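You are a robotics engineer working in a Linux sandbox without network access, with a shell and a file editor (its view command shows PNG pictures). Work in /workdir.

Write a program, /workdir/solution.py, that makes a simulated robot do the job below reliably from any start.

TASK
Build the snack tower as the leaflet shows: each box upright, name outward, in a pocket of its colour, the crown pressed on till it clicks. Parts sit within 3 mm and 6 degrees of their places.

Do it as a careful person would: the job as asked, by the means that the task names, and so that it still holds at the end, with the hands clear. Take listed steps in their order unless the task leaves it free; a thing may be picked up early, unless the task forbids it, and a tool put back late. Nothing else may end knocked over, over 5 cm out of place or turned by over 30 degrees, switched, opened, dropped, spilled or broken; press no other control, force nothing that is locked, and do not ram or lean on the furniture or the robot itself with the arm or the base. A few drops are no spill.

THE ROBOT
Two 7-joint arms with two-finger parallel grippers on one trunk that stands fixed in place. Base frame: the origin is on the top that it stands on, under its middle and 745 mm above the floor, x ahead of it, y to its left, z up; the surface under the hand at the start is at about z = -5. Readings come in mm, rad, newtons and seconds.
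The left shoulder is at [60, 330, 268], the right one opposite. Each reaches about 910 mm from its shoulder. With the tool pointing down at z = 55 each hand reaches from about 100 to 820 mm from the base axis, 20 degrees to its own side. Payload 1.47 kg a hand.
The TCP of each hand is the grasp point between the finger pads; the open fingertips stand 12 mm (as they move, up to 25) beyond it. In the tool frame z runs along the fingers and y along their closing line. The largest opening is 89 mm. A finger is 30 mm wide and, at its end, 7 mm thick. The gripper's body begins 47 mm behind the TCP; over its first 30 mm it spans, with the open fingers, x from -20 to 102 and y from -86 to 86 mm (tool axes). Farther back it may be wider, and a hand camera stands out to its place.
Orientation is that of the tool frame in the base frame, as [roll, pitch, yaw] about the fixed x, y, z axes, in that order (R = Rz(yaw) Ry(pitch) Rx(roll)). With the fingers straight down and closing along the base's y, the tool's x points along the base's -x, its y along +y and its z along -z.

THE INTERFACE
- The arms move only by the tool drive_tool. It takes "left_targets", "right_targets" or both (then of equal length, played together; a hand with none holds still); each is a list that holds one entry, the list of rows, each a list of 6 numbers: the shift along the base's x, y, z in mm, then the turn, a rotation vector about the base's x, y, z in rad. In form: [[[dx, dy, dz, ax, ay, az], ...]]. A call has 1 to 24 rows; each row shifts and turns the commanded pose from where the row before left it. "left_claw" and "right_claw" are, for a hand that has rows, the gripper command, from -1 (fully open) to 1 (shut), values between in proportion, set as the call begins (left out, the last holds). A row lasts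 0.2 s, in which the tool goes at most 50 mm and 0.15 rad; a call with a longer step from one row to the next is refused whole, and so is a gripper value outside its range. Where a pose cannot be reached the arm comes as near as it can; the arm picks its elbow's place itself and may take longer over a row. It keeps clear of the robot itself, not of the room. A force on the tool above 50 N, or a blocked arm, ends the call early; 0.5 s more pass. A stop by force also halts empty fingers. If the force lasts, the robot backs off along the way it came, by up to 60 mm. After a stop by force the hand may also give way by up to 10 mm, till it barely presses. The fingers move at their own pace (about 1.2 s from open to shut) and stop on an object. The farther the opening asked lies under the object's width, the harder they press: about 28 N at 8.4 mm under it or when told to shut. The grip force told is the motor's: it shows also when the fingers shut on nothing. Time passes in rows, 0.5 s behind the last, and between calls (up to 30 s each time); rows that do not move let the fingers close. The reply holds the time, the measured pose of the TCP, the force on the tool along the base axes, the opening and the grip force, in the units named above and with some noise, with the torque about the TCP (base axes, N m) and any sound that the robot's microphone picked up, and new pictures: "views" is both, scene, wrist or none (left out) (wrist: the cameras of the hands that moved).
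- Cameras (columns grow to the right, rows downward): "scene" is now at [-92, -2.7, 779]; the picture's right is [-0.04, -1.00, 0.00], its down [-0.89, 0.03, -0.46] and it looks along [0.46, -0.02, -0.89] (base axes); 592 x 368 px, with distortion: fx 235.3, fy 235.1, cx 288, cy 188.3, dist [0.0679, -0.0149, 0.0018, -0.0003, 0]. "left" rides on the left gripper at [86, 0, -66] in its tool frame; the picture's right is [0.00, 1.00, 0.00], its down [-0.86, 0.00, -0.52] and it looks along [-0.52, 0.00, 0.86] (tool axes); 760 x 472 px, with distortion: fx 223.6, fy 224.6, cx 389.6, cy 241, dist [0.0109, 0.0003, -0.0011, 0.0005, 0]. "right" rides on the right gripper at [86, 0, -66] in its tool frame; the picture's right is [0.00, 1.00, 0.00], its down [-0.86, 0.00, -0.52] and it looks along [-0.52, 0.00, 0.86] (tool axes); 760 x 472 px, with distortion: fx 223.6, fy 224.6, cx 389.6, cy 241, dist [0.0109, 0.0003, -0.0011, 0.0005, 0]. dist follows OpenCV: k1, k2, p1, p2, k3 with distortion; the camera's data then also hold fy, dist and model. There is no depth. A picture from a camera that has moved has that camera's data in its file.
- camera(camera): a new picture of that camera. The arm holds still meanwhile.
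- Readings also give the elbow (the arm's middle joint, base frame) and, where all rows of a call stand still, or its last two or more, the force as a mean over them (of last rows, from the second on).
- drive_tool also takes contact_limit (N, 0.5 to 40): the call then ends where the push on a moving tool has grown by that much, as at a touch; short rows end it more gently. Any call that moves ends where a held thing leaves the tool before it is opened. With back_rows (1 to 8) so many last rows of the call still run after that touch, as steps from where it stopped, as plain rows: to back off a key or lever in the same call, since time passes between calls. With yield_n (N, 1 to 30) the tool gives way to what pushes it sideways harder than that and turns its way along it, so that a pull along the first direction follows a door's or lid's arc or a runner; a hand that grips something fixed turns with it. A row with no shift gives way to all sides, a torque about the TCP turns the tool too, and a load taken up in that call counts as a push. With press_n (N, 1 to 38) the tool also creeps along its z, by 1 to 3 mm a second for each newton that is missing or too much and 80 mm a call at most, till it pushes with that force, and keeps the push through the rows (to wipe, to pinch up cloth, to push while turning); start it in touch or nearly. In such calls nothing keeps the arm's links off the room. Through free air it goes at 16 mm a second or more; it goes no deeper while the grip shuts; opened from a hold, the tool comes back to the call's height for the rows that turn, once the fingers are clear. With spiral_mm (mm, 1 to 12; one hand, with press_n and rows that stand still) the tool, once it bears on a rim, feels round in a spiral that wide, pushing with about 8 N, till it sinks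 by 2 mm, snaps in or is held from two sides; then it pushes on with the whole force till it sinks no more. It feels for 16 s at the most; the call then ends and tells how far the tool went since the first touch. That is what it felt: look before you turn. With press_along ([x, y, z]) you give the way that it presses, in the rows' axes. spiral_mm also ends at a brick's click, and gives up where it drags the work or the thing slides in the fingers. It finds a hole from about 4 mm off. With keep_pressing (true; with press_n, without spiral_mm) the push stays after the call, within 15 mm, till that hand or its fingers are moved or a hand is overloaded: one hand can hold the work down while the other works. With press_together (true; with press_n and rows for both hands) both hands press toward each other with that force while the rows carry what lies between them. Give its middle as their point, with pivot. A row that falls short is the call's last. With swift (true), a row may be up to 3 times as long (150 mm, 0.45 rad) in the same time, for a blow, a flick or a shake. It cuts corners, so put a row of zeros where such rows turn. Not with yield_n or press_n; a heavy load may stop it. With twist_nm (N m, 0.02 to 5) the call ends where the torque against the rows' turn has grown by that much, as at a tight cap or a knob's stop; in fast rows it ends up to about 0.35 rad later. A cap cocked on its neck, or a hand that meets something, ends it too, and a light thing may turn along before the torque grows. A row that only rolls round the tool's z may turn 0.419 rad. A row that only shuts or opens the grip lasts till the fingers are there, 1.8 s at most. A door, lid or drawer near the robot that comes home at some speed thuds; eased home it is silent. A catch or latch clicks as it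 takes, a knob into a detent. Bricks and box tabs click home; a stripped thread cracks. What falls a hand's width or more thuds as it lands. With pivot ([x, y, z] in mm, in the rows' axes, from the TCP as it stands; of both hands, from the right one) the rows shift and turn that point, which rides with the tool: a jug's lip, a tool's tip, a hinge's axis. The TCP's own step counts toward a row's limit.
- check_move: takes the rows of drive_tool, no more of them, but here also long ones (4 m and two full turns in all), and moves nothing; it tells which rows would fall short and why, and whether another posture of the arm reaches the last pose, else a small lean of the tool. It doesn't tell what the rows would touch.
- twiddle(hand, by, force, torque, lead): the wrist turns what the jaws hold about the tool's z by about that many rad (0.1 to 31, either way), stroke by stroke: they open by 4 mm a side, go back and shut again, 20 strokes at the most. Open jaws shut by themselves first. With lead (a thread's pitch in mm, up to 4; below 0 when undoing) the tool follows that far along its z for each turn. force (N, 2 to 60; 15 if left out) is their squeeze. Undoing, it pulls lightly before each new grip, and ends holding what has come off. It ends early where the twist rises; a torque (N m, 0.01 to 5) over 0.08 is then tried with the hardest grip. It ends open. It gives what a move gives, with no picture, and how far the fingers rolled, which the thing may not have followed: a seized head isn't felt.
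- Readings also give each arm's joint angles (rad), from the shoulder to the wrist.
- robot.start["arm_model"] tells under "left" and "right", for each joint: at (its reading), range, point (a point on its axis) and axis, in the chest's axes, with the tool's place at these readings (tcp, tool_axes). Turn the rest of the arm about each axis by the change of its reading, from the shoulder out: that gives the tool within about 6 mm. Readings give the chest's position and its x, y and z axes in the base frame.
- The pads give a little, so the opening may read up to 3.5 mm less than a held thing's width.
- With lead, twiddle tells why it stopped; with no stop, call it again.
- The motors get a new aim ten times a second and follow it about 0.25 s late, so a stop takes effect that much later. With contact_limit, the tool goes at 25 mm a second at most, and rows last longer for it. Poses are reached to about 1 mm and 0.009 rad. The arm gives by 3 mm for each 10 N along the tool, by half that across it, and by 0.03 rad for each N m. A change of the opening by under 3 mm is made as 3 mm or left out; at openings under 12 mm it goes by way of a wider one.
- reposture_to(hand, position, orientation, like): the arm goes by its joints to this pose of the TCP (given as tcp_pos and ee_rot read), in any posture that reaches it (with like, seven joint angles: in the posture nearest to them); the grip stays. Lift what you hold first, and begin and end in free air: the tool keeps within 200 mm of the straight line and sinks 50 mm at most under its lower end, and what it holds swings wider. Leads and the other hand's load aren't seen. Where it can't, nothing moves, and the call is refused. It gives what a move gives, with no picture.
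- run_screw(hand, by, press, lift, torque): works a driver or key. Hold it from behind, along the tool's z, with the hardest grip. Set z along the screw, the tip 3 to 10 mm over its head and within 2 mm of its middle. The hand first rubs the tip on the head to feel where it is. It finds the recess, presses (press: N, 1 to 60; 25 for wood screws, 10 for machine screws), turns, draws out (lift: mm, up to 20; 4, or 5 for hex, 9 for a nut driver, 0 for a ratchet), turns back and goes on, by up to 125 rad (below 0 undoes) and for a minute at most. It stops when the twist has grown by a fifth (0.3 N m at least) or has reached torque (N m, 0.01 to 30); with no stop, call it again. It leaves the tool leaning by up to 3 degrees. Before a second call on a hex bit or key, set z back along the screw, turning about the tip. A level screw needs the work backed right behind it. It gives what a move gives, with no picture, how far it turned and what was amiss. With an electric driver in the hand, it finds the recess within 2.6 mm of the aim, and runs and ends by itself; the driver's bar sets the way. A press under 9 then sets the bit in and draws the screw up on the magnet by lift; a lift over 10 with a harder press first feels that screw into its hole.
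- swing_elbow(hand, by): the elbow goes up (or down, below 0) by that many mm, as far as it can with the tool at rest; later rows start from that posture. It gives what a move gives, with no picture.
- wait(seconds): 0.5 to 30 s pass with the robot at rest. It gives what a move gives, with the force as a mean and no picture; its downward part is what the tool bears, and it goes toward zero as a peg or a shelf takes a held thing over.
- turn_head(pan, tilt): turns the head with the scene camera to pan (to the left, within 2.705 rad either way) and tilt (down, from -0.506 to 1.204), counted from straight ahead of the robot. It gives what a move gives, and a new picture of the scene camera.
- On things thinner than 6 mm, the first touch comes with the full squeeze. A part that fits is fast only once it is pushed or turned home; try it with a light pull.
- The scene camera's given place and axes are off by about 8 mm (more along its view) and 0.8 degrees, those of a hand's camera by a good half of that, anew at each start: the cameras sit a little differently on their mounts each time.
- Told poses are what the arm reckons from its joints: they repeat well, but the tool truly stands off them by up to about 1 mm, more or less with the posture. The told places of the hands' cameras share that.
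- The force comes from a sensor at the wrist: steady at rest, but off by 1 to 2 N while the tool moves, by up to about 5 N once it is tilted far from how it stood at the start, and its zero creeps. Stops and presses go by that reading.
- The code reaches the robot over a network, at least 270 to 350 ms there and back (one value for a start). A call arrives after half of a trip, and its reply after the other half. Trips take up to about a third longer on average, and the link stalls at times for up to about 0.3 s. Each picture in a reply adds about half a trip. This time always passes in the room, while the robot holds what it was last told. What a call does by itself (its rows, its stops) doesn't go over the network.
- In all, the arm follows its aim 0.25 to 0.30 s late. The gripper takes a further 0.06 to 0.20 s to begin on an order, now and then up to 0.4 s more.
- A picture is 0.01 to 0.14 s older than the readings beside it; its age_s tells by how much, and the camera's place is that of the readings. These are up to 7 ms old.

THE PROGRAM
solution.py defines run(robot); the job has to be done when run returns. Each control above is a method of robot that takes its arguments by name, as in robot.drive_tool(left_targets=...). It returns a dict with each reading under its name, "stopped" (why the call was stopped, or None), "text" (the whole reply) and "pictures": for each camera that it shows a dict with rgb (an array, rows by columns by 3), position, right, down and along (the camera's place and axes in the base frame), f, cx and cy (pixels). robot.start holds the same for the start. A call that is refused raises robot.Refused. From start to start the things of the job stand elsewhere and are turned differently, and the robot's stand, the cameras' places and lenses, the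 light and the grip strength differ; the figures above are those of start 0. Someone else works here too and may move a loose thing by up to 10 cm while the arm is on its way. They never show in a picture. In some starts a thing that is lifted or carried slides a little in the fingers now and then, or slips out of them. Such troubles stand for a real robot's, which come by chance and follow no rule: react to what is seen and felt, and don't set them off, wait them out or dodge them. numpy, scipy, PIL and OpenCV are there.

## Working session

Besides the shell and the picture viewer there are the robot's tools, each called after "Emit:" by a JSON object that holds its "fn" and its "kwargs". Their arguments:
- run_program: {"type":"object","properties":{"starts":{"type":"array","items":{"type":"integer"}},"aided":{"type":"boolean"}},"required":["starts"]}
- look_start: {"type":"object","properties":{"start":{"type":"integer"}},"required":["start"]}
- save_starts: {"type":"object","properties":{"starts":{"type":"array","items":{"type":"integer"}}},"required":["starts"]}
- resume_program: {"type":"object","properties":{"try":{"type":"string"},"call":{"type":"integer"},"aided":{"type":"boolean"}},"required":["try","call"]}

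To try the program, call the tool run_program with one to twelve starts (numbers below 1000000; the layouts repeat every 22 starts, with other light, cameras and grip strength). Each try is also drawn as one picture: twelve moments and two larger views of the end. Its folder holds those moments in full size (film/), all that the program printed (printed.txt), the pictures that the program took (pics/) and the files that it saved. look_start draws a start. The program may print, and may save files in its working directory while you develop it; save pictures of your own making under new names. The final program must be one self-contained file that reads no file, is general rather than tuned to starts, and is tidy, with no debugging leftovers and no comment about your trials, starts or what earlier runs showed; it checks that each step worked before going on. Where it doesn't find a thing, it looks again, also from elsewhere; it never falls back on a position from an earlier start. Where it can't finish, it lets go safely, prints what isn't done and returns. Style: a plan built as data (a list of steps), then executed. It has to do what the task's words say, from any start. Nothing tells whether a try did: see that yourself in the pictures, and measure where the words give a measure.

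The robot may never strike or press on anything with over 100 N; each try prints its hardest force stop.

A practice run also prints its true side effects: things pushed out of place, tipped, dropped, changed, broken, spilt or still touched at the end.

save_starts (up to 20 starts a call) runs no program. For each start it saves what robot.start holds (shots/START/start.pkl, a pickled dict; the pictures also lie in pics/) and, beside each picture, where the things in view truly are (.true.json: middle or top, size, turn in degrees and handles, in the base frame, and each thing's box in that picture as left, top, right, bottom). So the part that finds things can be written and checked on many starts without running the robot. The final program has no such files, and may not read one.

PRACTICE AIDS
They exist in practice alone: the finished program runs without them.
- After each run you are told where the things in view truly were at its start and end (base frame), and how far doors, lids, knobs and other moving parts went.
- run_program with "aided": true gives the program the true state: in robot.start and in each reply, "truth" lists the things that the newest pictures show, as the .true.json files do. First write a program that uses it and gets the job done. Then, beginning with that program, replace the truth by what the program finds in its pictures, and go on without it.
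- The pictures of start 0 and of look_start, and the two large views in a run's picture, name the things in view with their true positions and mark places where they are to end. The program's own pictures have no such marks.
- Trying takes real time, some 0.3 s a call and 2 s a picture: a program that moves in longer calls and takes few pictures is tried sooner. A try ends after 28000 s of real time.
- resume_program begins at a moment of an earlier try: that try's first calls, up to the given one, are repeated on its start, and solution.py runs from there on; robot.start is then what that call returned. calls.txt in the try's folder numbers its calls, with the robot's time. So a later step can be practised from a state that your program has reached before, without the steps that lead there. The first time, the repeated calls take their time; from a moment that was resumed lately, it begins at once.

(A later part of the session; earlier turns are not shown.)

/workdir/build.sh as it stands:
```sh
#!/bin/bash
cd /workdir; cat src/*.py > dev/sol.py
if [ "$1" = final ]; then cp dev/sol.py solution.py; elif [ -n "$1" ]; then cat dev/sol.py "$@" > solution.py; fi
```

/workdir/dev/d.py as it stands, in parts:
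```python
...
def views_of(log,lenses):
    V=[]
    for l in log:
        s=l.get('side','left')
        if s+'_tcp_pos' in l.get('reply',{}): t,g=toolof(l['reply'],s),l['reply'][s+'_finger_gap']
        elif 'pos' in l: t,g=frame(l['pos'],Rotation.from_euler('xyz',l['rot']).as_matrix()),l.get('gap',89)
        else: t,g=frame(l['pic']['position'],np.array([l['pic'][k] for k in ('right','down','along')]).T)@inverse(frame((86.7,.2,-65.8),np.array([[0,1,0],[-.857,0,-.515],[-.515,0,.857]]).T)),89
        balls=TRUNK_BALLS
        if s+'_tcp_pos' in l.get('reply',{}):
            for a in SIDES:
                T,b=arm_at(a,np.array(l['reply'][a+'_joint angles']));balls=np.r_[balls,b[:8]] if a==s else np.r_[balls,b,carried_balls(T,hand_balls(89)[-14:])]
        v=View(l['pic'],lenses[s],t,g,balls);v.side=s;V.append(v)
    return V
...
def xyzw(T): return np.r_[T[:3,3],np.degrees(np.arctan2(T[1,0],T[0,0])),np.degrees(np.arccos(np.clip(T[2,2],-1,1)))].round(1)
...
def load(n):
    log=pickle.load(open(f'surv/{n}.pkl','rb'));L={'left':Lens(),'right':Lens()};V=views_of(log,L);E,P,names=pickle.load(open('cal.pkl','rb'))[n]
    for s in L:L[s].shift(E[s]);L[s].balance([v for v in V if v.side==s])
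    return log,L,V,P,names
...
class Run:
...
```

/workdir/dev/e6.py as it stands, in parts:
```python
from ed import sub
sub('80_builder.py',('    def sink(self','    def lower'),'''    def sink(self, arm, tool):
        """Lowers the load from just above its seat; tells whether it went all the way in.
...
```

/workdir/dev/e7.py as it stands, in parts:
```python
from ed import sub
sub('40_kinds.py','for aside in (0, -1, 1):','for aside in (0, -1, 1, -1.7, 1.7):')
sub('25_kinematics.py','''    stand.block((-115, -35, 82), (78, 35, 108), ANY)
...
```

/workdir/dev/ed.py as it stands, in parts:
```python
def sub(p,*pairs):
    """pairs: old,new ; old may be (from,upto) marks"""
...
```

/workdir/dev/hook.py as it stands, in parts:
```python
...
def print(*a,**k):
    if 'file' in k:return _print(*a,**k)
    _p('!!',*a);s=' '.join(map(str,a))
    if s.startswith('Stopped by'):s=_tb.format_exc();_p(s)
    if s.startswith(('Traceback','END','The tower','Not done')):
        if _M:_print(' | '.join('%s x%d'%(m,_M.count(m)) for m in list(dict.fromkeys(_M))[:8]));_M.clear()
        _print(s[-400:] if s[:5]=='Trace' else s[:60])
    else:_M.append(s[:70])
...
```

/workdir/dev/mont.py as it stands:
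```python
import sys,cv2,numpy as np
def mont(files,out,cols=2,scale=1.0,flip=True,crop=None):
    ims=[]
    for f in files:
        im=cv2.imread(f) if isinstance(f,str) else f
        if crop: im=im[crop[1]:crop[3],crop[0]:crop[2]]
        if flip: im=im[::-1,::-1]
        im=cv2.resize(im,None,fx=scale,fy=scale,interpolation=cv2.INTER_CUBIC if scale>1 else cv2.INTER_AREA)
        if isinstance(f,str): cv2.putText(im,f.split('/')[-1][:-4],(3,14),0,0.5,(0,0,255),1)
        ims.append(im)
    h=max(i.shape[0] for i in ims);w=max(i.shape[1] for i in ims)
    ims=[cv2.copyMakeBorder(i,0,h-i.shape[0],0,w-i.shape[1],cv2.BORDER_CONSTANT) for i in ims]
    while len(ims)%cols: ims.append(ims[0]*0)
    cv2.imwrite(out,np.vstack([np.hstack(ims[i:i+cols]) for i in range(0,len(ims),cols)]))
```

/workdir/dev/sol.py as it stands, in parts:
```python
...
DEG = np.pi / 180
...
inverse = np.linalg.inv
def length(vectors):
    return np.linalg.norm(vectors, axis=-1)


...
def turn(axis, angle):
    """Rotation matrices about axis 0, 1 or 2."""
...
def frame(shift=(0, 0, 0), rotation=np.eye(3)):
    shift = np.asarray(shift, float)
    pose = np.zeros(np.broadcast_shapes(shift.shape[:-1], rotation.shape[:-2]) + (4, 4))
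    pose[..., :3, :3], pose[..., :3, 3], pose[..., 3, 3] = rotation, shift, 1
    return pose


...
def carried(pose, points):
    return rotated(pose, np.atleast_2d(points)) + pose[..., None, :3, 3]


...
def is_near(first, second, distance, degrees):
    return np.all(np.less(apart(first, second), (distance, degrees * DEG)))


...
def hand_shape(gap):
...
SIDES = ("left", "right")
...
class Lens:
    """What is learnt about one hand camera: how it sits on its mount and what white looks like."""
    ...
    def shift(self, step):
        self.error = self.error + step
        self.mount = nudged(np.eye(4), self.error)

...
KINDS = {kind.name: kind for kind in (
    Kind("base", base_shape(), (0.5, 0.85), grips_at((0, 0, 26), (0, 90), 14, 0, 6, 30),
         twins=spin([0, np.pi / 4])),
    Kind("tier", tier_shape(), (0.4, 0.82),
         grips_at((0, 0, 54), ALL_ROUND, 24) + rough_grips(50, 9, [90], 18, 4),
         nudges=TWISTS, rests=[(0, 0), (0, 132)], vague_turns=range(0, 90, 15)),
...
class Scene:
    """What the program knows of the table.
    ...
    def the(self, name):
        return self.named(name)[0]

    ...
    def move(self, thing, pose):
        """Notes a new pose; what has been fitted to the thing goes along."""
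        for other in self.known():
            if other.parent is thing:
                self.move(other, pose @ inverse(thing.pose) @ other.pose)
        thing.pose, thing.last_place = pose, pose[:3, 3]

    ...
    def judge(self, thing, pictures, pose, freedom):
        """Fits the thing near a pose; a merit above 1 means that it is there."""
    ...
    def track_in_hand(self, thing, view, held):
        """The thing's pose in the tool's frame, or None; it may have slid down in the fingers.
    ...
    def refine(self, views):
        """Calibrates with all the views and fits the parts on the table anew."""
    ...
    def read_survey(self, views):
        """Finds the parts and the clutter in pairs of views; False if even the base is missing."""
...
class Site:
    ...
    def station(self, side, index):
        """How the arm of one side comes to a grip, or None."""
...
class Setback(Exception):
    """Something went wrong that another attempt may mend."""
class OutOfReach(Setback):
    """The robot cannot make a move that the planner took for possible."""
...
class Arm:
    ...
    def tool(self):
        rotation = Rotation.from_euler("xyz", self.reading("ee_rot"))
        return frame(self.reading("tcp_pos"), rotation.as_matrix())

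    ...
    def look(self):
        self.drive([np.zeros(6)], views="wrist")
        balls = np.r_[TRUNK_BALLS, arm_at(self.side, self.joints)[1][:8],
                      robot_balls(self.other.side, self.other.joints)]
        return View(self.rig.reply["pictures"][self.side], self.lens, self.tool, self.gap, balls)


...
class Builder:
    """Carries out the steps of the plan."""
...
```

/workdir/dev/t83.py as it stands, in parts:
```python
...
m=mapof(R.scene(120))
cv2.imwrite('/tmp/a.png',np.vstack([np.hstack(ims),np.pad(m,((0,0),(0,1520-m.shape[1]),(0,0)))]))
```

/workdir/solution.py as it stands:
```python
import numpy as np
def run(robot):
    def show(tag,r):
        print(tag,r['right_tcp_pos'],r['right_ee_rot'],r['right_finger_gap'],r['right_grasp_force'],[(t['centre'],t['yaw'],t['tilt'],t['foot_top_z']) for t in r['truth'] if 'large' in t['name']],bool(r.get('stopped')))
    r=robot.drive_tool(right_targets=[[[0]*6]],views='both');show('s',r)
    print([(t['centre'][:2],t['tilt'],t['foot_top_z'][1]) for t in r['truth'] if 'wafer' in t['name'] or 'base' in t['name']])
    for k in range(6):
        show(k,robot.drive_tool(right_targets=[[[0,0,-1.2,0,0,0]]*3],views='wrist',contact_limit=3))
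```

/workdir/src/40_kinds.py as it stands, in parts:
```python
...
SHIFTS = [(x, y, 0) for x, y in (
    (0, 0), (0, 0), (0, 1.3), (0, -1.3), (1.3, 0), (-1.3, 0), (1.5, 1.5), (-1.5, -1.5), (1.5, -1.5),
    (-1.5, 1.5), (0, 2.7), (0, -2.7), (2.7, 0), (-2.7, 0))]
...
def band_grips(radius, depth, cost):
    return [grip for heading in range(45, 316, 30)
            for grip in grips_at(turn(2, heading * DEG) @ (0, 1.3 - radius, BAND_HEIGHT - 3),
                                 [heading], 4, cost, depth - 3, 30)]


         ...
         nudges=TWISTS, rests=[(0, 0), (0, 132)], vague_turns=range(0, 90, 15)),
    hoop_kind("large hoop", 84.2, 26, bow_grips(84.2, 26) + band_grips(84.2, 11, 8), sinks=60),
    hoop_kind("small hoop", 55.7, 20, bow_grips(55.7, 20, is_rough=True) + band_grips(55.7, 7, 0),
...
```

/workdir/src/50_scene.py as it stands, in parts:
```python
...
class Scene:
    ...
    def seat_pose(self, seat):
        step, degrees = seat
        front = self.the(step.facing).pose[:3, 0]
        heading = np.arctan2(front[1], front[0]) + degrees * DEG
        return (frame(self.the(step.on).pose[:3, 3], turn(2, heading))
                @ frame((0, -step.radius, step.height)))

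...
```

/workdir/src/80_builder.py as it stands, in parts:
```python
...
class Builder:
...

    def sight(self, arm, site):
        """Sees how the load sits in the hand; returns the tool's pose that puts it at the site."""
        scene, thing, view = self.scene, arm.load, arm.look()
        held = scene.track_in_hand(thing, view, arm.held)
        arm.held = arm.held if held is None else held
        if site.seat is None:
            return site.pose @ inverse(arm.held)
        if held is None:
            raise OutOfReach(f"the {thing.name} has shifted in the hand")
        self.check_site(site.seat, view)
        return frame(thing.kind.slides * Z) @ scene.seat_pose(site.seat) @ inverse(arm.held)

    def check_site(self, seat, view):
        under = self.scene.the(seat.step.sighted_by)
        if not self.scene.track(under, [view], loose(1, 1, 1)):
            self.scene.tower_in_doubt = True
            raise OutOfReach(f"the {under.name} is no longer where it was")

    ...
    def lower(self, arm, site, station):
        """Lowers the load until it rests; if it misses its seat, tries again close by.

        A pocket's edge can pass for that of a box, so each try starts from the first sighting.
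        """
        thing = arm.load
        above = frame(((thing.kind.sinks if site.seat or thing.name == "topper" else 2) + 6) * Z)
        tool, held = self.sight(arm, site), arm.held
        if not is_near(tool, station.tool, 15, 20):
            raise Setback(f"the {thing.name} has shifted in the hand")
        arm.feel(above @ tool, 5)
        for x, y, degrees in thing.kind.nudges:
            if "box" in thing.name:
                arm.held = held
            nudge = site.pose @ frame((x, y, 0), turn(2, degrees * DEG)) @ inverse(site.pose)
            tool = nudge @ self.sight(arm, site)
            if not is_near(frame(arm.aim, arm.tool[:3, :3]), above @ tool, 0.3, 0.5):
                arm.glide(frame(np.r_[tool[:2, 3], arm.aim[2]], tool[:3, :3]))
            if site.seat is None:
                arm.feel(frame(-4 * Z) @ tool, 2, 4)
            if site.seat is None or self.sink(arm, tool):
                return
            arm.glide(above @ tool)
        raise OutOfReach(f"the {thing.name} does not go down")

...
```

Emit:
{"fn": "resume_program", "kwargs": {"try": "038_start204", "call": 334, "aided": true}}

```text
start 204: the program ran to its end; ended at 794 s after 7 calls; force stops 0; side effects: tw hoop large is still touched; picture: runs/040_start204/film.png
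truly, at the start (base frame, mm): tower base middle [326.0, -225.0, 11.0], turned -85.0 degrees; tower drum middle [426.0, -63.0, 44.0], turned 81.0 degrees; upper tier middle [383.0, -398.0, 37.0], turned -175.0 degrees; wafer snack box middle [189.0, -174.0, 33.0], turned 164.0 degrees; cracker snack box middle [474.0, 122.0, 33.0], turned 84.0 degrees; wafer snack box middle [181.0, -232.0, 33.0], turned 16.0 degrees; cracker snack box middle [490.0, -300.0, 33.0], turned 59.0 degrees; wafer snack box middle [113.0, -175.0, 33.0], turned 45.0 degrees; cracker snack box middle [342.0, -73.0, 33.0], turned 26.0 degrees; wafer snack box middle [250.0, -49.0, 33.0], turned 36.0 degrees; cracker snack box middle [472.0, -217.0, 33.0], turned 27.0 degrees; coconut snack box middle [110.0, -16.0, 27.0], turned 167.0 degrees; coconut snack box middle [206.0, 72.0, 27.0], turned 48.0 degrees; coconut snack box middle [367.0, 118.0, 27.0], turned -179.0 degrees; coconut snack box middle [333.0, 2.0, 27.0], turned -134.0 degrees; large ribbon hoop middle [212.0, -446.0, 15.0], turned 3.0 degrees
truly, at the end (base frame, mm): tower base middle [326.0, -225.0, 11.0], turned -85.0 degrees; tower drum middle [326.0, -225.0, 58.0], turned 4.0 degrees; upper tier middle [383.0, -398.0, 37.0], turned -175.0 degrees; wafer snack box middle [394.0, -219.0, 47.0], turned 95.0 degrees; cracker snack box middle [274.0, -181.0, 47.0], turned -130.0 degrees; wafer snack box middle [259.0, -230.0, 47.0], turned -85.0 degrees; cracker snack box middle [378.0, -269.0, 47.0], turned 50.0 degrees; wafer snack box middle [321.0, -157.0, 47.0], turned -175.0 degrees; cracker snack box middle [283.0, -276.0, 47.0], turned -40.0 degrees; wafer snack box middle [332.0, -293.0, 47.0], turned 5.0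 degrees; cracker snack box middle [370.0, -173.0, 47.0], turned 140.0 degrees; coconut snack box middle [110.0, -16.0, 27.0], turned 167.0 degrees; coconut snack box middle [206.0, 72.0, 27.0], turned 48.0 degrees; coconut snack box middle [367.0, 118.0, 27.0], turned -179.0 degrees; coconut snack box middle [333.0, 2.0, 27.0], turned -134.0 degrees; large ribbon hoop middle [319.0, -220.0, 99.0], turned -82.0 degrees
s [227.6, -233.8, 134.9] [-3.126, -0.026, 0.141] 51.5 27.0 [([318.0, -219.0, 110.0], -82.0, 5, [83.0, 137.0])] False
[([326.0, -225.0], 0, 26.0), ([394.0, -219.0], 0, 85.0), ([259.0, -230.0], 0, 85.0), ([321.0, -157.0], 0, 85.0), ([332.0, -293.0], 0, 85.0)]
0 [227.2, -233.9, 131.6] [-3.126, -0.026, 0.141] 51.5 26.9 [([318.0, -220.0, 107.0], -82.0, 5, [80.0, 133.0])] False
1 [227.6, -233.9, 128.3] [-3.126, -0.026, 0.141] 51.5 27.0 [([319.0, -219.0, 103.0], -82.0, 5, [76.0, 130.0])] False
2 [227.8, -233.5, 124.6] [-3.126, -0.026, 0.141] 51.5 26.7 [([319.0, -219.0, 99.0], -82.0, 5, [73.0, 126.0])] False
3 [227.9, -233.9, 121.3] [-3.128, -0.028, 0.14] 51.5 26.8 [([319.0, -220.0, 97.0], -82.0, 5, [69.0, 126.0])] False
4 [227.9, -234.3, 117.6] [-3.129, -0.028, 0.139] 51.5 27.1 [([319.0, -220.0, 98.0], -82.0, 7, [65.0, 131.0])] False
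5 [227.8, -234.0, 114.1] [-3.128, -0.028, 0.14] 51.5 26.8 [([319.0, -220.0, 99.0], -82.0, 9, [61.0, 137.0])] False
```

```bash
cd /workdir; cp dev/final_v1.py solution.py; cd dev; export OMP_NUM_THREADS=1; cat >> d.py <<'E'
import json,os
class Plain:
    """a run of the final build: views from pics/, lenses from its survey"""
    def __init__(s,name):
        s.dir=glob.glob(f'/workdir/runs/{name}')[0];s.L={a:Lens() for a in SIDES}
        s.F={int(os.path.basename(f).split('_')[0]):f for f in glob.glob(s.dir+'/pics/*.png') if not os.path.basename(f).startswith('000')};s.N=sorted(s.F)
        c=s.dir+'/cal.pkl'
        if not os.path.exists(c):
            V=[s.view(n) for n in s.N[:22]];sc=Scene();k=max(i for i in range(16) if V[i].tool[2,3]>300)+1
            sc.read_survey(V[:k]);sc.refine(V[:k+6])
            pickle.dump(({a:(s.L[a].error,s.L[a].white) for a in SIDES},sc.table,[t.pose for t in sc.things],sc.clutter.data),open(c,'wb'));s.L={a:Lens() for a in SIDES}
        E,s.table,s.P,s.C=pickle.load(open(c,'rb'))
        for a in SIDES:s.L[a].shift(E[a][0]);s.L[a].white=E[a][1]
    def view(s,n,gap=89):
        f=s.F[n];pic=dict(json.load(open(f[:-4]+'.json')),rgb=cv2.imread(f)[:,:,::-1])
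        v=views_of([dict(side=f[:-4].split('_')[-1],pic=pic)],s.L)[0];v.gap,v.hand=gap,hand_shape(round(gap));return v
    def scene(s):
        sc=Scene();sc.table=s.table;sc.clutter=cKDTree(s.C)
        for t,p in zip(sc.things,s.P):
            if p is not None:sc.move(t,p)
        return sc
E
cat > t86.py <<'E'
from d import *
import sol
R=Plain('038_start204')
g=[g for g in KINDS['large hoop'].grips if g.cost==0][0]
for roll in (.45,1.5,2.5):
  for yaw in (1.5,.7):
    def pih(tool,pose,swivel):
        axes, lever = tool[:3, :3].T, pose[:3, 3] - carried(tool, 15 * Z)
        twists = np.r_[np.c_[axes, 0 * axes], np.c_[np.cross(axes, lever), axes] * DEG]
        return twists * np.array([1.2, 0.1 * swivel, 1.5, roll, 3, yaw])[:, None]
    sol.play_in_hand=pih
    held=inverse(g.tool);o=[]
    for n in (376,378):
        sc=R.scene();t=sc.the('large hoop');v=R.view(n,51.5)
        held=sc.track_in_hand(t,v,held);P=v.tool@held;f=sc.judge(t,[(v,v.labels)],P,pih(v.tool,P,1.5)*.01)
        o.append(f'{xyzw(P)} {(Rotation.from_matrix((held@g.tool)[:3,:3]).as_rotvec()/DEG).round(1)} q{f.quality:.2f} s{f.support:.2f}')
    print(roll,yaw,*o)
E
python3 t86.py
```

```text
0.45 1.5 [ 328.3 -231.8  137.3  -89.2    1.7] [-0.5 -1.7  3.6] q0.58 s0.98 [ 328.5 -225.5   92.8  -85.2    0. ] [-0.9 -2.   3.3] q0.47 s1.00
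0.45 0.7 [ 328.4 -231.1  137.2  -88.6    2.2] [-1.1 -1.9  3. ] q0.50 s1.01 [ 328.6 -225.    92.8  -84.7    0. ] [-1.4 -2.2  2.8] q0.44 s1.03
1.5 1.5 [ 328.5 -229.7  137.5  -87.3    3.2] [-2.7 -1.7  1.7] q0.44 s1.01 [ 328.5 -223.3   92.9  -83.3    2.3] [-3.1 -2.1  1.4] q0.48 s1.04
1.5 0.7 [ 328.4 -228.8  137.5  -86.6    4. ] [-3.5 -1.7  1. ] q0.45 s1.05 [ 328.4 -222.9   92.9  -82.9    2.7] [-3.5 -2.1  1. ] q0.43 s1.04
2.5 1.5 [ 328.4 -229.   137.5  -86.7    3.8] [-3.3 -1.7  1.2] q0.51 s1.04 [ 328.5 -223.    92.9  -83.1    2.6] [-3.4 -2.1  1.1] q0.45 s1.04
2.5 0.7 [ 328.4 -228.3  137.5  -86.1    4.4] [-4.  -1.6  0.6] q0.55 s1.03 [ 328.3 -222.6   93.   -82.7    3.1] [-3.9 -2.   0.7] q0.37 s1.04
```

```bash
cd /workdir/dev; export OMP_NUM_THREADS=1; cat > t87.py <<'E'
# large hoop in hand: fits with different priors against truth
from d import *
import sol
opts=[(.45,1.5),(1.5,1.5),(2,1),(2.5,.7),(2.5,.4)]
def mk(roll,yaw):
    def pih(tool,pose,swivel):
        axes, lever = tool[:3, :3].T, pose[:3, 3] - carried(tool, 15 * Z)
        twists = np.r_[np.c_[axes, 0 * axes], np.c_[np.cross(axes, lever), axes] * DEG]
        return twists * np.array([1.2, 0.1 * swivel, 1.5, roll, 3, yaw])[:, None]
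    return pih
E=[]
for d in sorted(glob.glob('/workdir/runs/03[3467]_*')+glob.glob('/workdir/runs/028_*')):
    if not glob.glob(d+'/log.pkl'):continue
    R=Run(d.split('/')[-1]);prev=None
    for n,l in enumerate(R.V):
        first=prev!='sight';prev=l['by']
        if l['by']!='sight' or not first or R.V[n+1]['by']!='sight':continue
        a=l['state']['arms'][l['side']]
        if l['state']['things'][a['load']]['name']!='large hoop':continue
        T=[x for x in R.V[n+1]['truth'] if 'large' in x['name']]
        if not T:continue
        T=T[0];row=[];vs=[R.view(n),R.view(n+1)]
        def err(P):
            e=P[:3,:3].T@(carried(P,np.array([0,-6.2,19]))[0]-T['centre']);return [e[0],e[1],(xyzw(P)[3]-T['yaw']+180)%360-180,xyzw(P)[4]-T['tilt']]
        row.append(err(vs[1].tool@a['held']))
        for o in opts:
            sol.play_in_hand=mk(*o);held=a['held']
            for k in (0,1):
                sc=R.scene(n+k);h=sc.track_in_hand(sc.the('large hoop'),vs[k],held);held=held if h is None else h
            row.append(err(vs[1].tool@held))
        row=np.array(row);E.append(row)
        if abs(row[:,0]).max()>1.8:print(d[-12:],n,'gap',l['gap'],'side err',row[:,0].round(1),'yaw',row[:,2].round(1))
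E=np.array(E);print(len(E));print(np.sqrt((E**2).mean(0)).round(2));print(np.median(abs(E),0).round(2));print(E.mean(0)[1].round(2))
E
python3 t87.py
```

```text
/033_start73 77 gap 52.8 side err [-2.4  0.3 -0.1  0.9 -0.7 -2.2] yaw [ 1.7  0.2  0.  -0.5  0.3  1. ]
036_start104 72 gap 52.1 side err [-0.8  0.  -3.  -2.9 -2.8 -2.4] yaw [ 0.4 -0.1  1.9  1.9  1.8  1.5]
037_start114 75 gap 51.6 side err [ 0.  -0.2 -2.  -1.7 -1.1 -0.4] yaw [0.7 0.9 2.1 1.9 1.5 1. ]
75
[[0.7  0.71 0.68 1.59]
 [0.53 0.81 0.68 0.55]
 [0.8  0.88 0.78 0.52]
 [0.77 0.79 0.76 0.55]
 [0.7  1.04 0.7  0.54]
 [0.69 0.82 0.68 0.56]]
[[0.38 0.4  0.4  0.4 ]
 [0.3  0.54 0.3  0.5 ]
 [0.46 0.53 0.3  0.4 ]
 [0.46 0.55 0.3  0.4 ]
 [0.37 0.55 0.4  0.4 ]
 [0.39 0.51 0.4  0.5 ]]
[ 0.05 -0.18 -0.07 -0.09]
```

```bash
cd /workdir/dev; export OMP_NUM_THREADS=1; python3 - <<'E'
from d import *
R=Plain('038_start202');o=[]
P={n:np.array(json.load(open(R.F[n][:-4]+'.json'))['position']) for n in R.N}
for i,n in enumerate(R.N[:-8]):
    if all(length(P[m]-P[n])<15 for m in R.N[i:i+8]):break
N=R.N[i-3:i+18]
for n in N:print(n,R.F[n][-9:],xyzw(R.view(n).tool))
ims=[]
for n in [N[k] for k in (1,2,3,4,8,16)]:
    im=cv2.resize(cv2.imread(R.F[n])[::-1,::-1][110:370,230:490],None,fx=2,fy=2,interpolation=cv2.INTER_CUBIC);cv2.putText(im,str(n),(5,20),0,.7,(0,0,255),2);ims.append(im)
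cv2.imwrite('/tmp/a.png',np.vstack([np.hstack(ims[k:k+3]) for k in (0,3)]))
E
```

```text
184 right.png [ 516.3 -333.4  184.6  -69.5  150.3]
186 right.png [ 516.3 -332.5  104.1  -69.   149.8]
198 right.png [ 236.  -355.   198.    87.7  150.1]
200 right.png [ 236.2 -354.6  105.2   88.   154.2]
205 right.png [ 236.1 -354.4  106.8   88.3  155.3]
209 right.png [ 236.4 -355.   106.8   88.   156.5]
213 right.png [ 237.5 -354.7  105.6   88.1  157.9]
217 right.png [ 234.6 -355.2  105.5   87.7  158.7]
222 right.png [ 236.2 -357.   104.6   88.   160.2]
226 right.png [ 235.5 -353.5  106.8   88.1  155.9]
230 right.png [ 237.5 -356.7  106.6   87.8  156.1]
234 right.png [ 235.  -354.1  105.3   88.2  158.2]
239 right.png [ 234.7 -356.7  104.7   88.2  158.9]
243 right.png [ 237.7 -355.   105.    88.   161. ]
247 right.png [ 239.3 -354.8  107.5   87.9  156.5]
251 right.png [ 233.6 -355.6  105.2   88.   157.8]
255 right.png [ 235.8 -358.3  105.1   88.   159.4]
263 right.png [ 517.  -332.9  185.5  -69.6  156.2]
265 right.png [ 516.9 -332.1   80.   -70.1  150.7]
270 right.png [ 516.6 -332.4  187.2  -69.5  151.2]
274 right.png [ 482.5 -310.6  143.   142.3  180. ]
```

View /tmp/a.png

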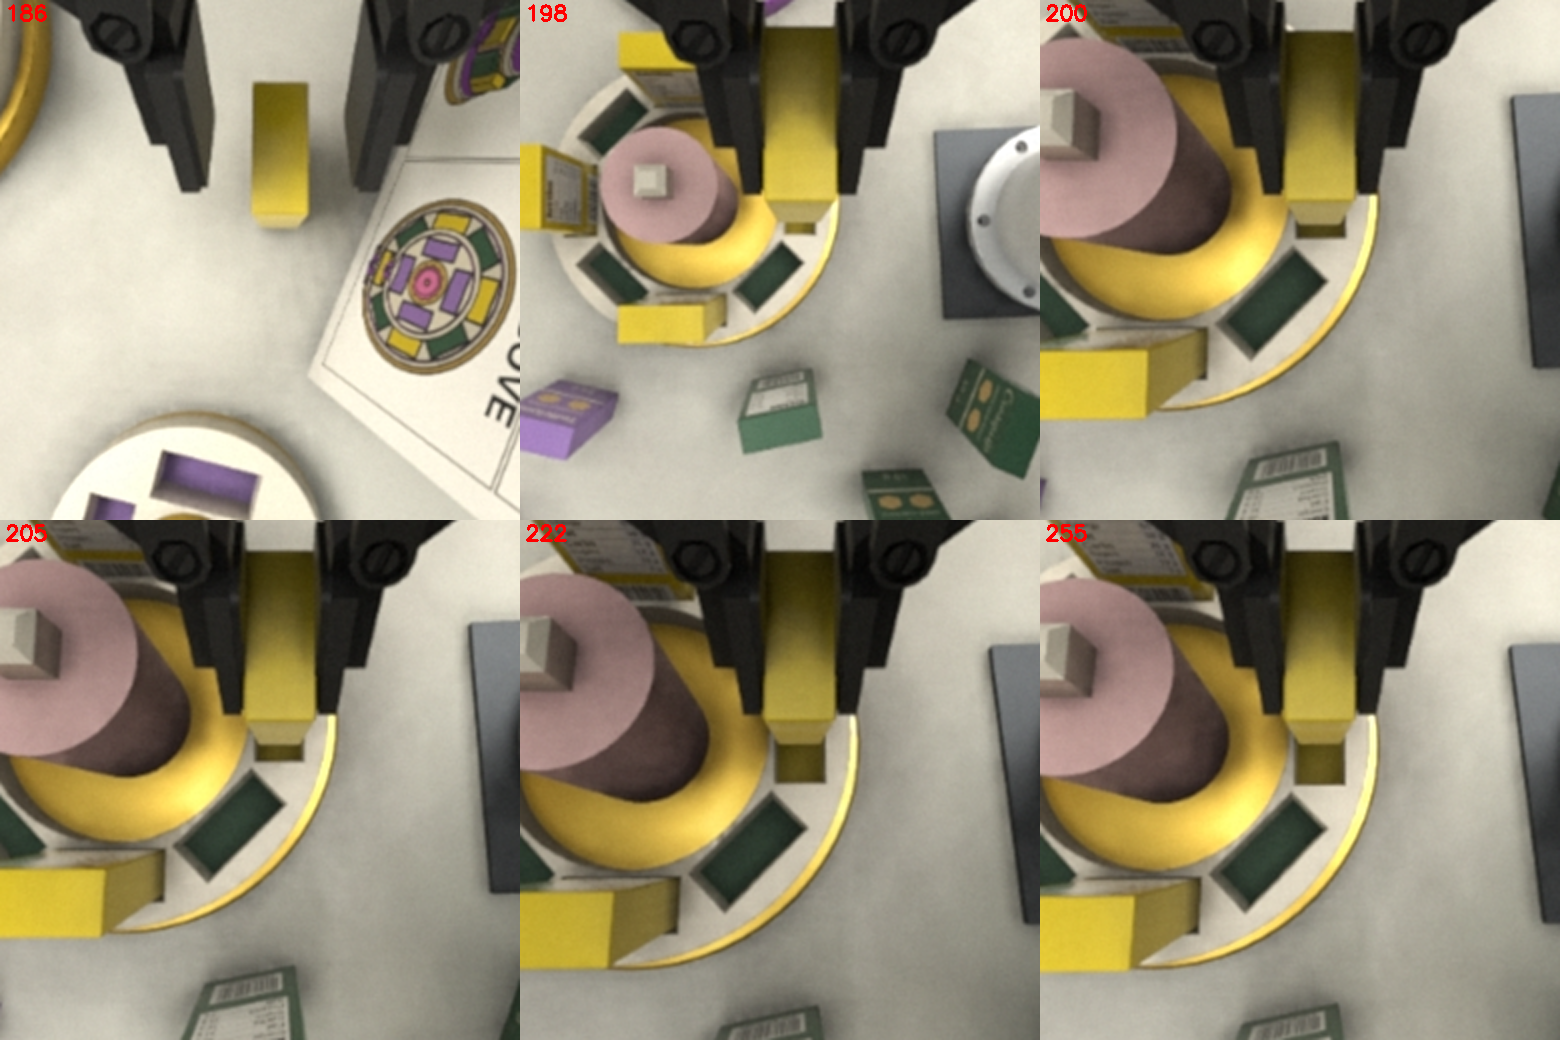

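```bash
cd /workdir/dev; export OMP_NUM_THREADS=1; python3 - <<'E'
from ed import sub
sub('80_builder.py',('    def sight(self, arm, site):','    def check_site('),'''    def sight(self, arm, site, station):
        """Sees how the load sits in the hand; returns the tool's pose that puts it at the site."""
        scene, thing, view = self.scene, arm.load, arm.look()
        held, goal = scene.track_in_hand(thing, view, arm.held), site.pose
        arm.held = arm.held if held is None else held
        if site.seat:
            if held is None:
                raise OutOfReach(f"the {thing.name} is not to be made out in the hand")
            self.check_site(site.seat, view)
            goal = frame(thing.kind.slides * Z) @ scene.seat_pose(site.seat)
        tool = goal @ inverse(arm.held)
        if not is_near(tool, station.tool, 15, 20):
            raise Setback(f"the {thing.name} has shifted in the hand")
        return tool

''','''        tool, held = self.sight(arm, site), arm.held
        if not is_near(tool, station.tool, 15, 20):
            raise Setback(f"the {thing.name} has shifted in the hand")
''','''        tool, held = self.sight(arm, site, station), arm.held
''','nudge @ self.sight(arm, site)','nudge @ self.sight(arm, site, station)')
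sub('40_kinds.py','''band_grips(84.2, 11, 8), sinks=60),''','''band_grips(84.2, 11, 8), sinks=60,
              nudges=SHIFTS[:2]),''')
E
cd ..; sed -i 's/\btrials\b/sources/g' src/50_scene.py; sed -i 's/^        sources = \[(colour_guesses\(.*\)$/        groups = [(colour_guesses\1/; s/sources\.append/groups.append/; s/needed in sources/needed in groups/' src/50_scene.py; grep -n "groups\|sources" src/*.py; sed -n '/def sight/,/def sink/p' src/80_builder.py; cat dev/drop.py; sed -n 1,200p dev/hook.py
```

```text
src/50_scene.py:260:        groups = [(colour_guesses(pictures, thing.shape, rest, spots, count),
src/50_scene.py:265:            groups.append((guesses, loose(2, 4, 2, 4), 1.35))
src/50_scene.py:267:        for guesses, freedom, needed in groups:
    def sight(self, arm, site, station):
        """Sees how the load sits in the hand; returns the tool's pose that puts it at the site."""
        scene, thing, view = self.scene, arm.load, arm.look()
        held, goal = scene.track_in_hand(thing, view, arm.held), site.pose
        arm.held = arm.held if held is None else held
        if site.seat:
            if held is None:
                raise OutOfReach(f"the {thing.name} is not to be made out in the hand")
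            self.check_site(site.seat, view)
            goal = frame(thing.kind.slides * Z) @ scene.seat_pose(site.seat)
        tool = goal @ inverse(arm.held)
        if not is_near(tool, station.tool, 15, 20):
            raise Setback(f"the {thing.name} has shifted in the hand")
        return tool

    def check_site(self, seat, view):
        under = self.scene.the(seat.step.sighted_by)
        if not self.scene.track(under, [view], loose(1, 1, 1)):
            self.scene.tower_in_doubt = True
            raise OutOfReach(f"the {under.name} is no longer where it was")

    def sink(self, arm, tool):

# ---- dev: emulated slips
_DR=dict(seen=[],at=None,rng=None)
def _release(arm,way):
    _p('   DROP call',_N[0],arm.load.name,(arm.tool@arm.held)[:3,3],way)
    arm.drive([np.r_[way,0,0,0]]*2,**{arm.side+'_claw':float(np.clip(1-(arm.gap+22)/44.5,-1,1))})
_put0,_go0=Builder.put,Arm.go
def _put(self,arm,site,station):
    if _DR['rng'] is None:_DR['rng']=np.random.default_rng(int(abs(sum(self.rig.robot.start['left_tcp_pos'])*10)+abs(self.rig.robot.start['right_tcp_pos'][0]*1000))+SEED)
    t,rng=arm.load,_DR['rng']
    if t not in _DR['seen']:
        _DR['seen'].append(t)
        if rng.random()<DROPS.get(t.name,0):
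            if rng.random()<LIFT:
                arm.withdraw();_release(arm,5*Z)
            else:
                self.park(arm.other);_DR['at']=rng.uniform(.08,.6)
    _put0(self,arm,site,station)
def _go(self,joints):
    f=_DR['at']
    if f is None or not self.load:return _go0(self,joints)
    _DR['at']=None;q=self.joints;_go0(self,q+f*(joints-q))
    _release(self,20*unit(arm_at(self.side,q+(f+.05)*(joints-q))[0][:3,3]-arm_at(self.side,q+f*(joints-q))[0][:3,3]))
Builder.put,Arm.go=_put,_go
def _found(r,c,s,t,views,spots):
    _p('   SEARCH',t.name,[v.n for v in views],None if t.pose is None else (t.pose[:3,3],'up',t.pose[2,:3].round(2).tolist(),t.seat and t.seat.turned,t.faced))
_wrap(Scene,'search',_found)


# ---- dev hooks
import pickle as _pk, time as _tm, traceback as _tb, sys as _sys
np.set_printoptions(suppress=True, precision=1, linewidth=170)
_LOG=[];_B=[];_F=[]
def _p(*a):
    if not _F:_F.append(open('trace.txt','w'))
    print(*a,file=_F[0],flush=True)
_print=print
_M=[]
def print(*a,**k):
    if 'file' in k:return _print(*a,**k)
    _p('!!',*a);s=' '.join(map(str,a))
    if s.startswith('Stopped by'):s=_tb.format_exc();_p(s)
    if s.startswith(('Traceback','END','The tower','Not done')):
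        if _M:_print(' | '.join('%s x%d'%(m,_M.count(m)) for m in list(dict.fromkeys(_M))[:8]));_M.clear()
        _print(s[-400:] if s[:5]=='Trace' else s[:60])
    else:_M.append(s[:70])
def _tw(a,b,axes=np.eye(4)):
    t=twist_between(a,b);R=axes[:3,:3];return np.r_[t[:3]@R,t[3:]@R/DEG].round(1)
def _state():
    b=_B[0];sc=b.scene;ix=lambda t:None if t is None else sc.things.index(t)
    return dict(table=sc.table,things=[dict(vars(t),kind=None,shape=None,parent=ix(t.parent),seat=t.seat and (PLAN.index(t.seat.step),t.seat.turned)) for t in sc.things],
      arms={s:dict(error=a.lens.error,white=a.lens.white,load=ix(a.load),held=a.held,way_out=a.way_out) for s,a in b.rig.arms.items()},call=_N[0],done=len(b.done))
_N=[0]
def _wrap(cls,name,after=None,before=None):
    f=getattr(cls,name)
    def g(*a,**k):
        c=before(*a,**k) if before else None
        try:r=f(*a,**k)
        except OutOfReach as e:
            if name=='call':_N[0]-=1;_p('   REFUSED',_N[0],str(e)[-50:],k.get('hand'),np.round(k.get('position',0)),np.round(k.get('like',0),2).tolist(),'from',a[0].arms[k.get('hand','left')].joints.round(2).tolist())
            raise
        if after:after(r,c,*a,**k)
        return r
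    setattr(cls,name,g)
def _call(r,c,s,control,**k):
    if r.get('stopped') and 'changed by as much' not in r['stopped'] or r.get('heard'):_p('   call',_N[0],control,r.get('stopped'),r.get('heard'))
    if 'spiral_mm' in k:_p('   SPIRAL',_N[0],[l for l in r['text'].split('\n') if not l.startswith(('left_','right_','chest','head','time','left j','right j'))][:3])
    if control=='reposture_to' and abs(s.arms[k['hand']].joints-k['like']).max()>.25:_p('   POSTURE',_N[0],np.round(k['like'],2).tolist(),s.arms[k['hand']].joints.round(2).tolist())
def _count(*a,**k):_N[0]+=1
_wrap(Rig,'call',_call,_count)
def _look(v,c,a):
    pic=a.rig.reply['pictures'][a.side]
    _LOG.append(dict(side=a.side,pic={k:x for k,x in pic.items() if k!='rgb'},tool=v.tool,gap=a.gap,balls=v.balls,state=_state(),truth=a.rig.reply.get('truth'),by=_sys._getframe(2).f_code.co_name));v.n=len(_LOG)-1
_wrap(Arm,'look',_look)
def _track(r,c,s,t,views,*a,**k):
    f=max(_J,key=lambda f:f.merit) if r and np.allclose(_J[-1].pose,t.pose) else _J[0];_LOG[views[-1].n].setdefault('tracked',[]).append((s.things.index(t),c,f.pose))
    if len(views)<8 or not r:_p('   track',t.name,[v.n for v in views],'OK' if r else 'LOST','m%.2f q%.2f s%.2f w%d n%d'%(f.merit,f.quality,f.support,f.weight,f.count),_tw(c,t.pose if r else f.pose,views[-1].tool),*(['off',_tw(s.seat_pose(t.seat),t.pose,s.seat_pose(t.seat))] if t.seat else []))
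_wrap(Scene,'track',_track,lambda s,t,*a,**k:(_J.clear(),t.pose)[1])
_J=[]
_wrap(Scene,'judge',lambda r,*a,**k:_J.append(r))
def _carry(s,m,*a):
    if m:
        ln=lambda s:round(np.degrees(np.arccos(-s.tool[2,2].clip(-1,1))))
        _p('MOVE call %d t%d %s %s %s c%.0f w%d g%d lean %d/%d'%(_N[0],s.rig.reply['time'],m.source.thing.name,m.side,m.goal.seat.turned if m.goal.seat else 'RELAY',m.cost,m.grip.width,m.grip.cost,ln(m.pick),ln(m.place)),m.source.pose[:3,3],m.goal.pose[:3,3]);_ST[_N[0]]=_state()
_ST={}
_wrap(Builder,'carry',None,_carry);_wrap(Builder,'slide',None,_carry)
_wrap(Builder,'take',lambda r,c,s,a,m:_p('   held gap %.1f F %.1f'%(a.gap,a.reading('grasp_force')),_tw(inverse(m.grip.tool),a.held)))
_wrap(Arm,'feel',lambda r,c,a,p,*x,**k:_p('   feel',x,r,_tw(p,a.tool),a.reading('ft_force')))
_wrap(Builder,'__init__',lambda r,c,s,*a:_B.insert(0,s))
_do=Builder.do
def _do2(b,step):
    R=globals().get('RESUME')
    if R:
        L=_pk.loads(R[0]);st=L['states'][R[1]]
        if not b.done:
            sc=b.scene;sc.table=st['table'];sc.clutter=cKDTree(L['clutter']);sc.table_spots=np.c_[L['spots'][:,:2].astype(float),np.full(len(L['spots']),sc.table)];_N[0]=R[1]
            for t,d in zip(sc.things,st['things']):
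                for k,x in d.items():
                    if k=='parent':t.parent=None if x is None else sc.things[x]
                    elif k=='seat':t.seat=x and Seat(PLAN[x[0]],x[1])
                    elif k not in('kind','shape'):setattr(t,k,x)
            [sc.fence_in(t,75) for t in sc.known()]
            for s,a in b.rig.arms.items():a.lens.shift(st['arms'][s]['error']);a.lens.white=st['arms'][s]['white']
        if len(b.done)<st['done']:b.done.append(step);return True
    _p('STEP call %d t%d'%(_N[0],b.rig.reply['time']),step.action,step.part);_ST[_N[0]]=_state()
    return _do(b,step)
Builder.do=_do2
_run=run
def run(robot):
    t0=_tm.time()
    try:_run(robot)
    except Exception:print(_tb.format_exc())
    finally:
        sc=_B[0].scene
        _pk.dump(dict(views=_LOG,states=_ST,end=_state(),clutter=sc.clutter.data,spots=sc.table_spots),open('log.pkl','wb'))
        print('END real %d cpu %d sim %d calls %d pics %d'%(_tm.time()-t0,_tm.process_time(),_B[0].rig.reply['time'],_N[0],len(_LOG)))
```

```bash
cd /workdir; cat > dev/miss.py <<'E'

# ---- dev: emulated misses of the seat
_MS=dict(off={},rng=None)
_sight0,_put1=Builder.sight,Builder.put
def _sight(self,arm,site,station):
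    tool=_sight0(self,arm,site,station)
    return frame(_MS['off'].get(arm.load.name,0*Z))@tool if site.seat else tool
def _putm(self,arm,site,station):
    if _MS['rng'] is None:_MS['rng']=np.random.default_rng(int(abs(sum(self.rig.robot.start['left_tcp_pos'])*10)+abs(self.rig.robot.start['right_tcp_pos'][0]*1000)))
    name,rng=arm.load.name,_MS['rng']
    if site.seat and name not in _MS['off']:
        _MS['off'][name]=(rng.random()<(1 if 'hoop' in name else .15 if 'box' in name else .35))*6.5*turn(2,rng.uniform(0,7))[:,0]
        if _MS['off'][name].any():print('MISS',name)
    try:_put1(self,arm,site,station)
    finally:
        if site.seat:_MS['off'][name]=0*Z
Builder.sight,Builder.put=_sight,_putm
E
./build.sh dev/hook.py dev/miss.py; sed -i 's/list(dict.fromkeys(_M))\[:8\]/[m for m in dict.fromkeys(_M) if "does not go down" not in m][:12]/' solution.py
```

```text
(no output)
```

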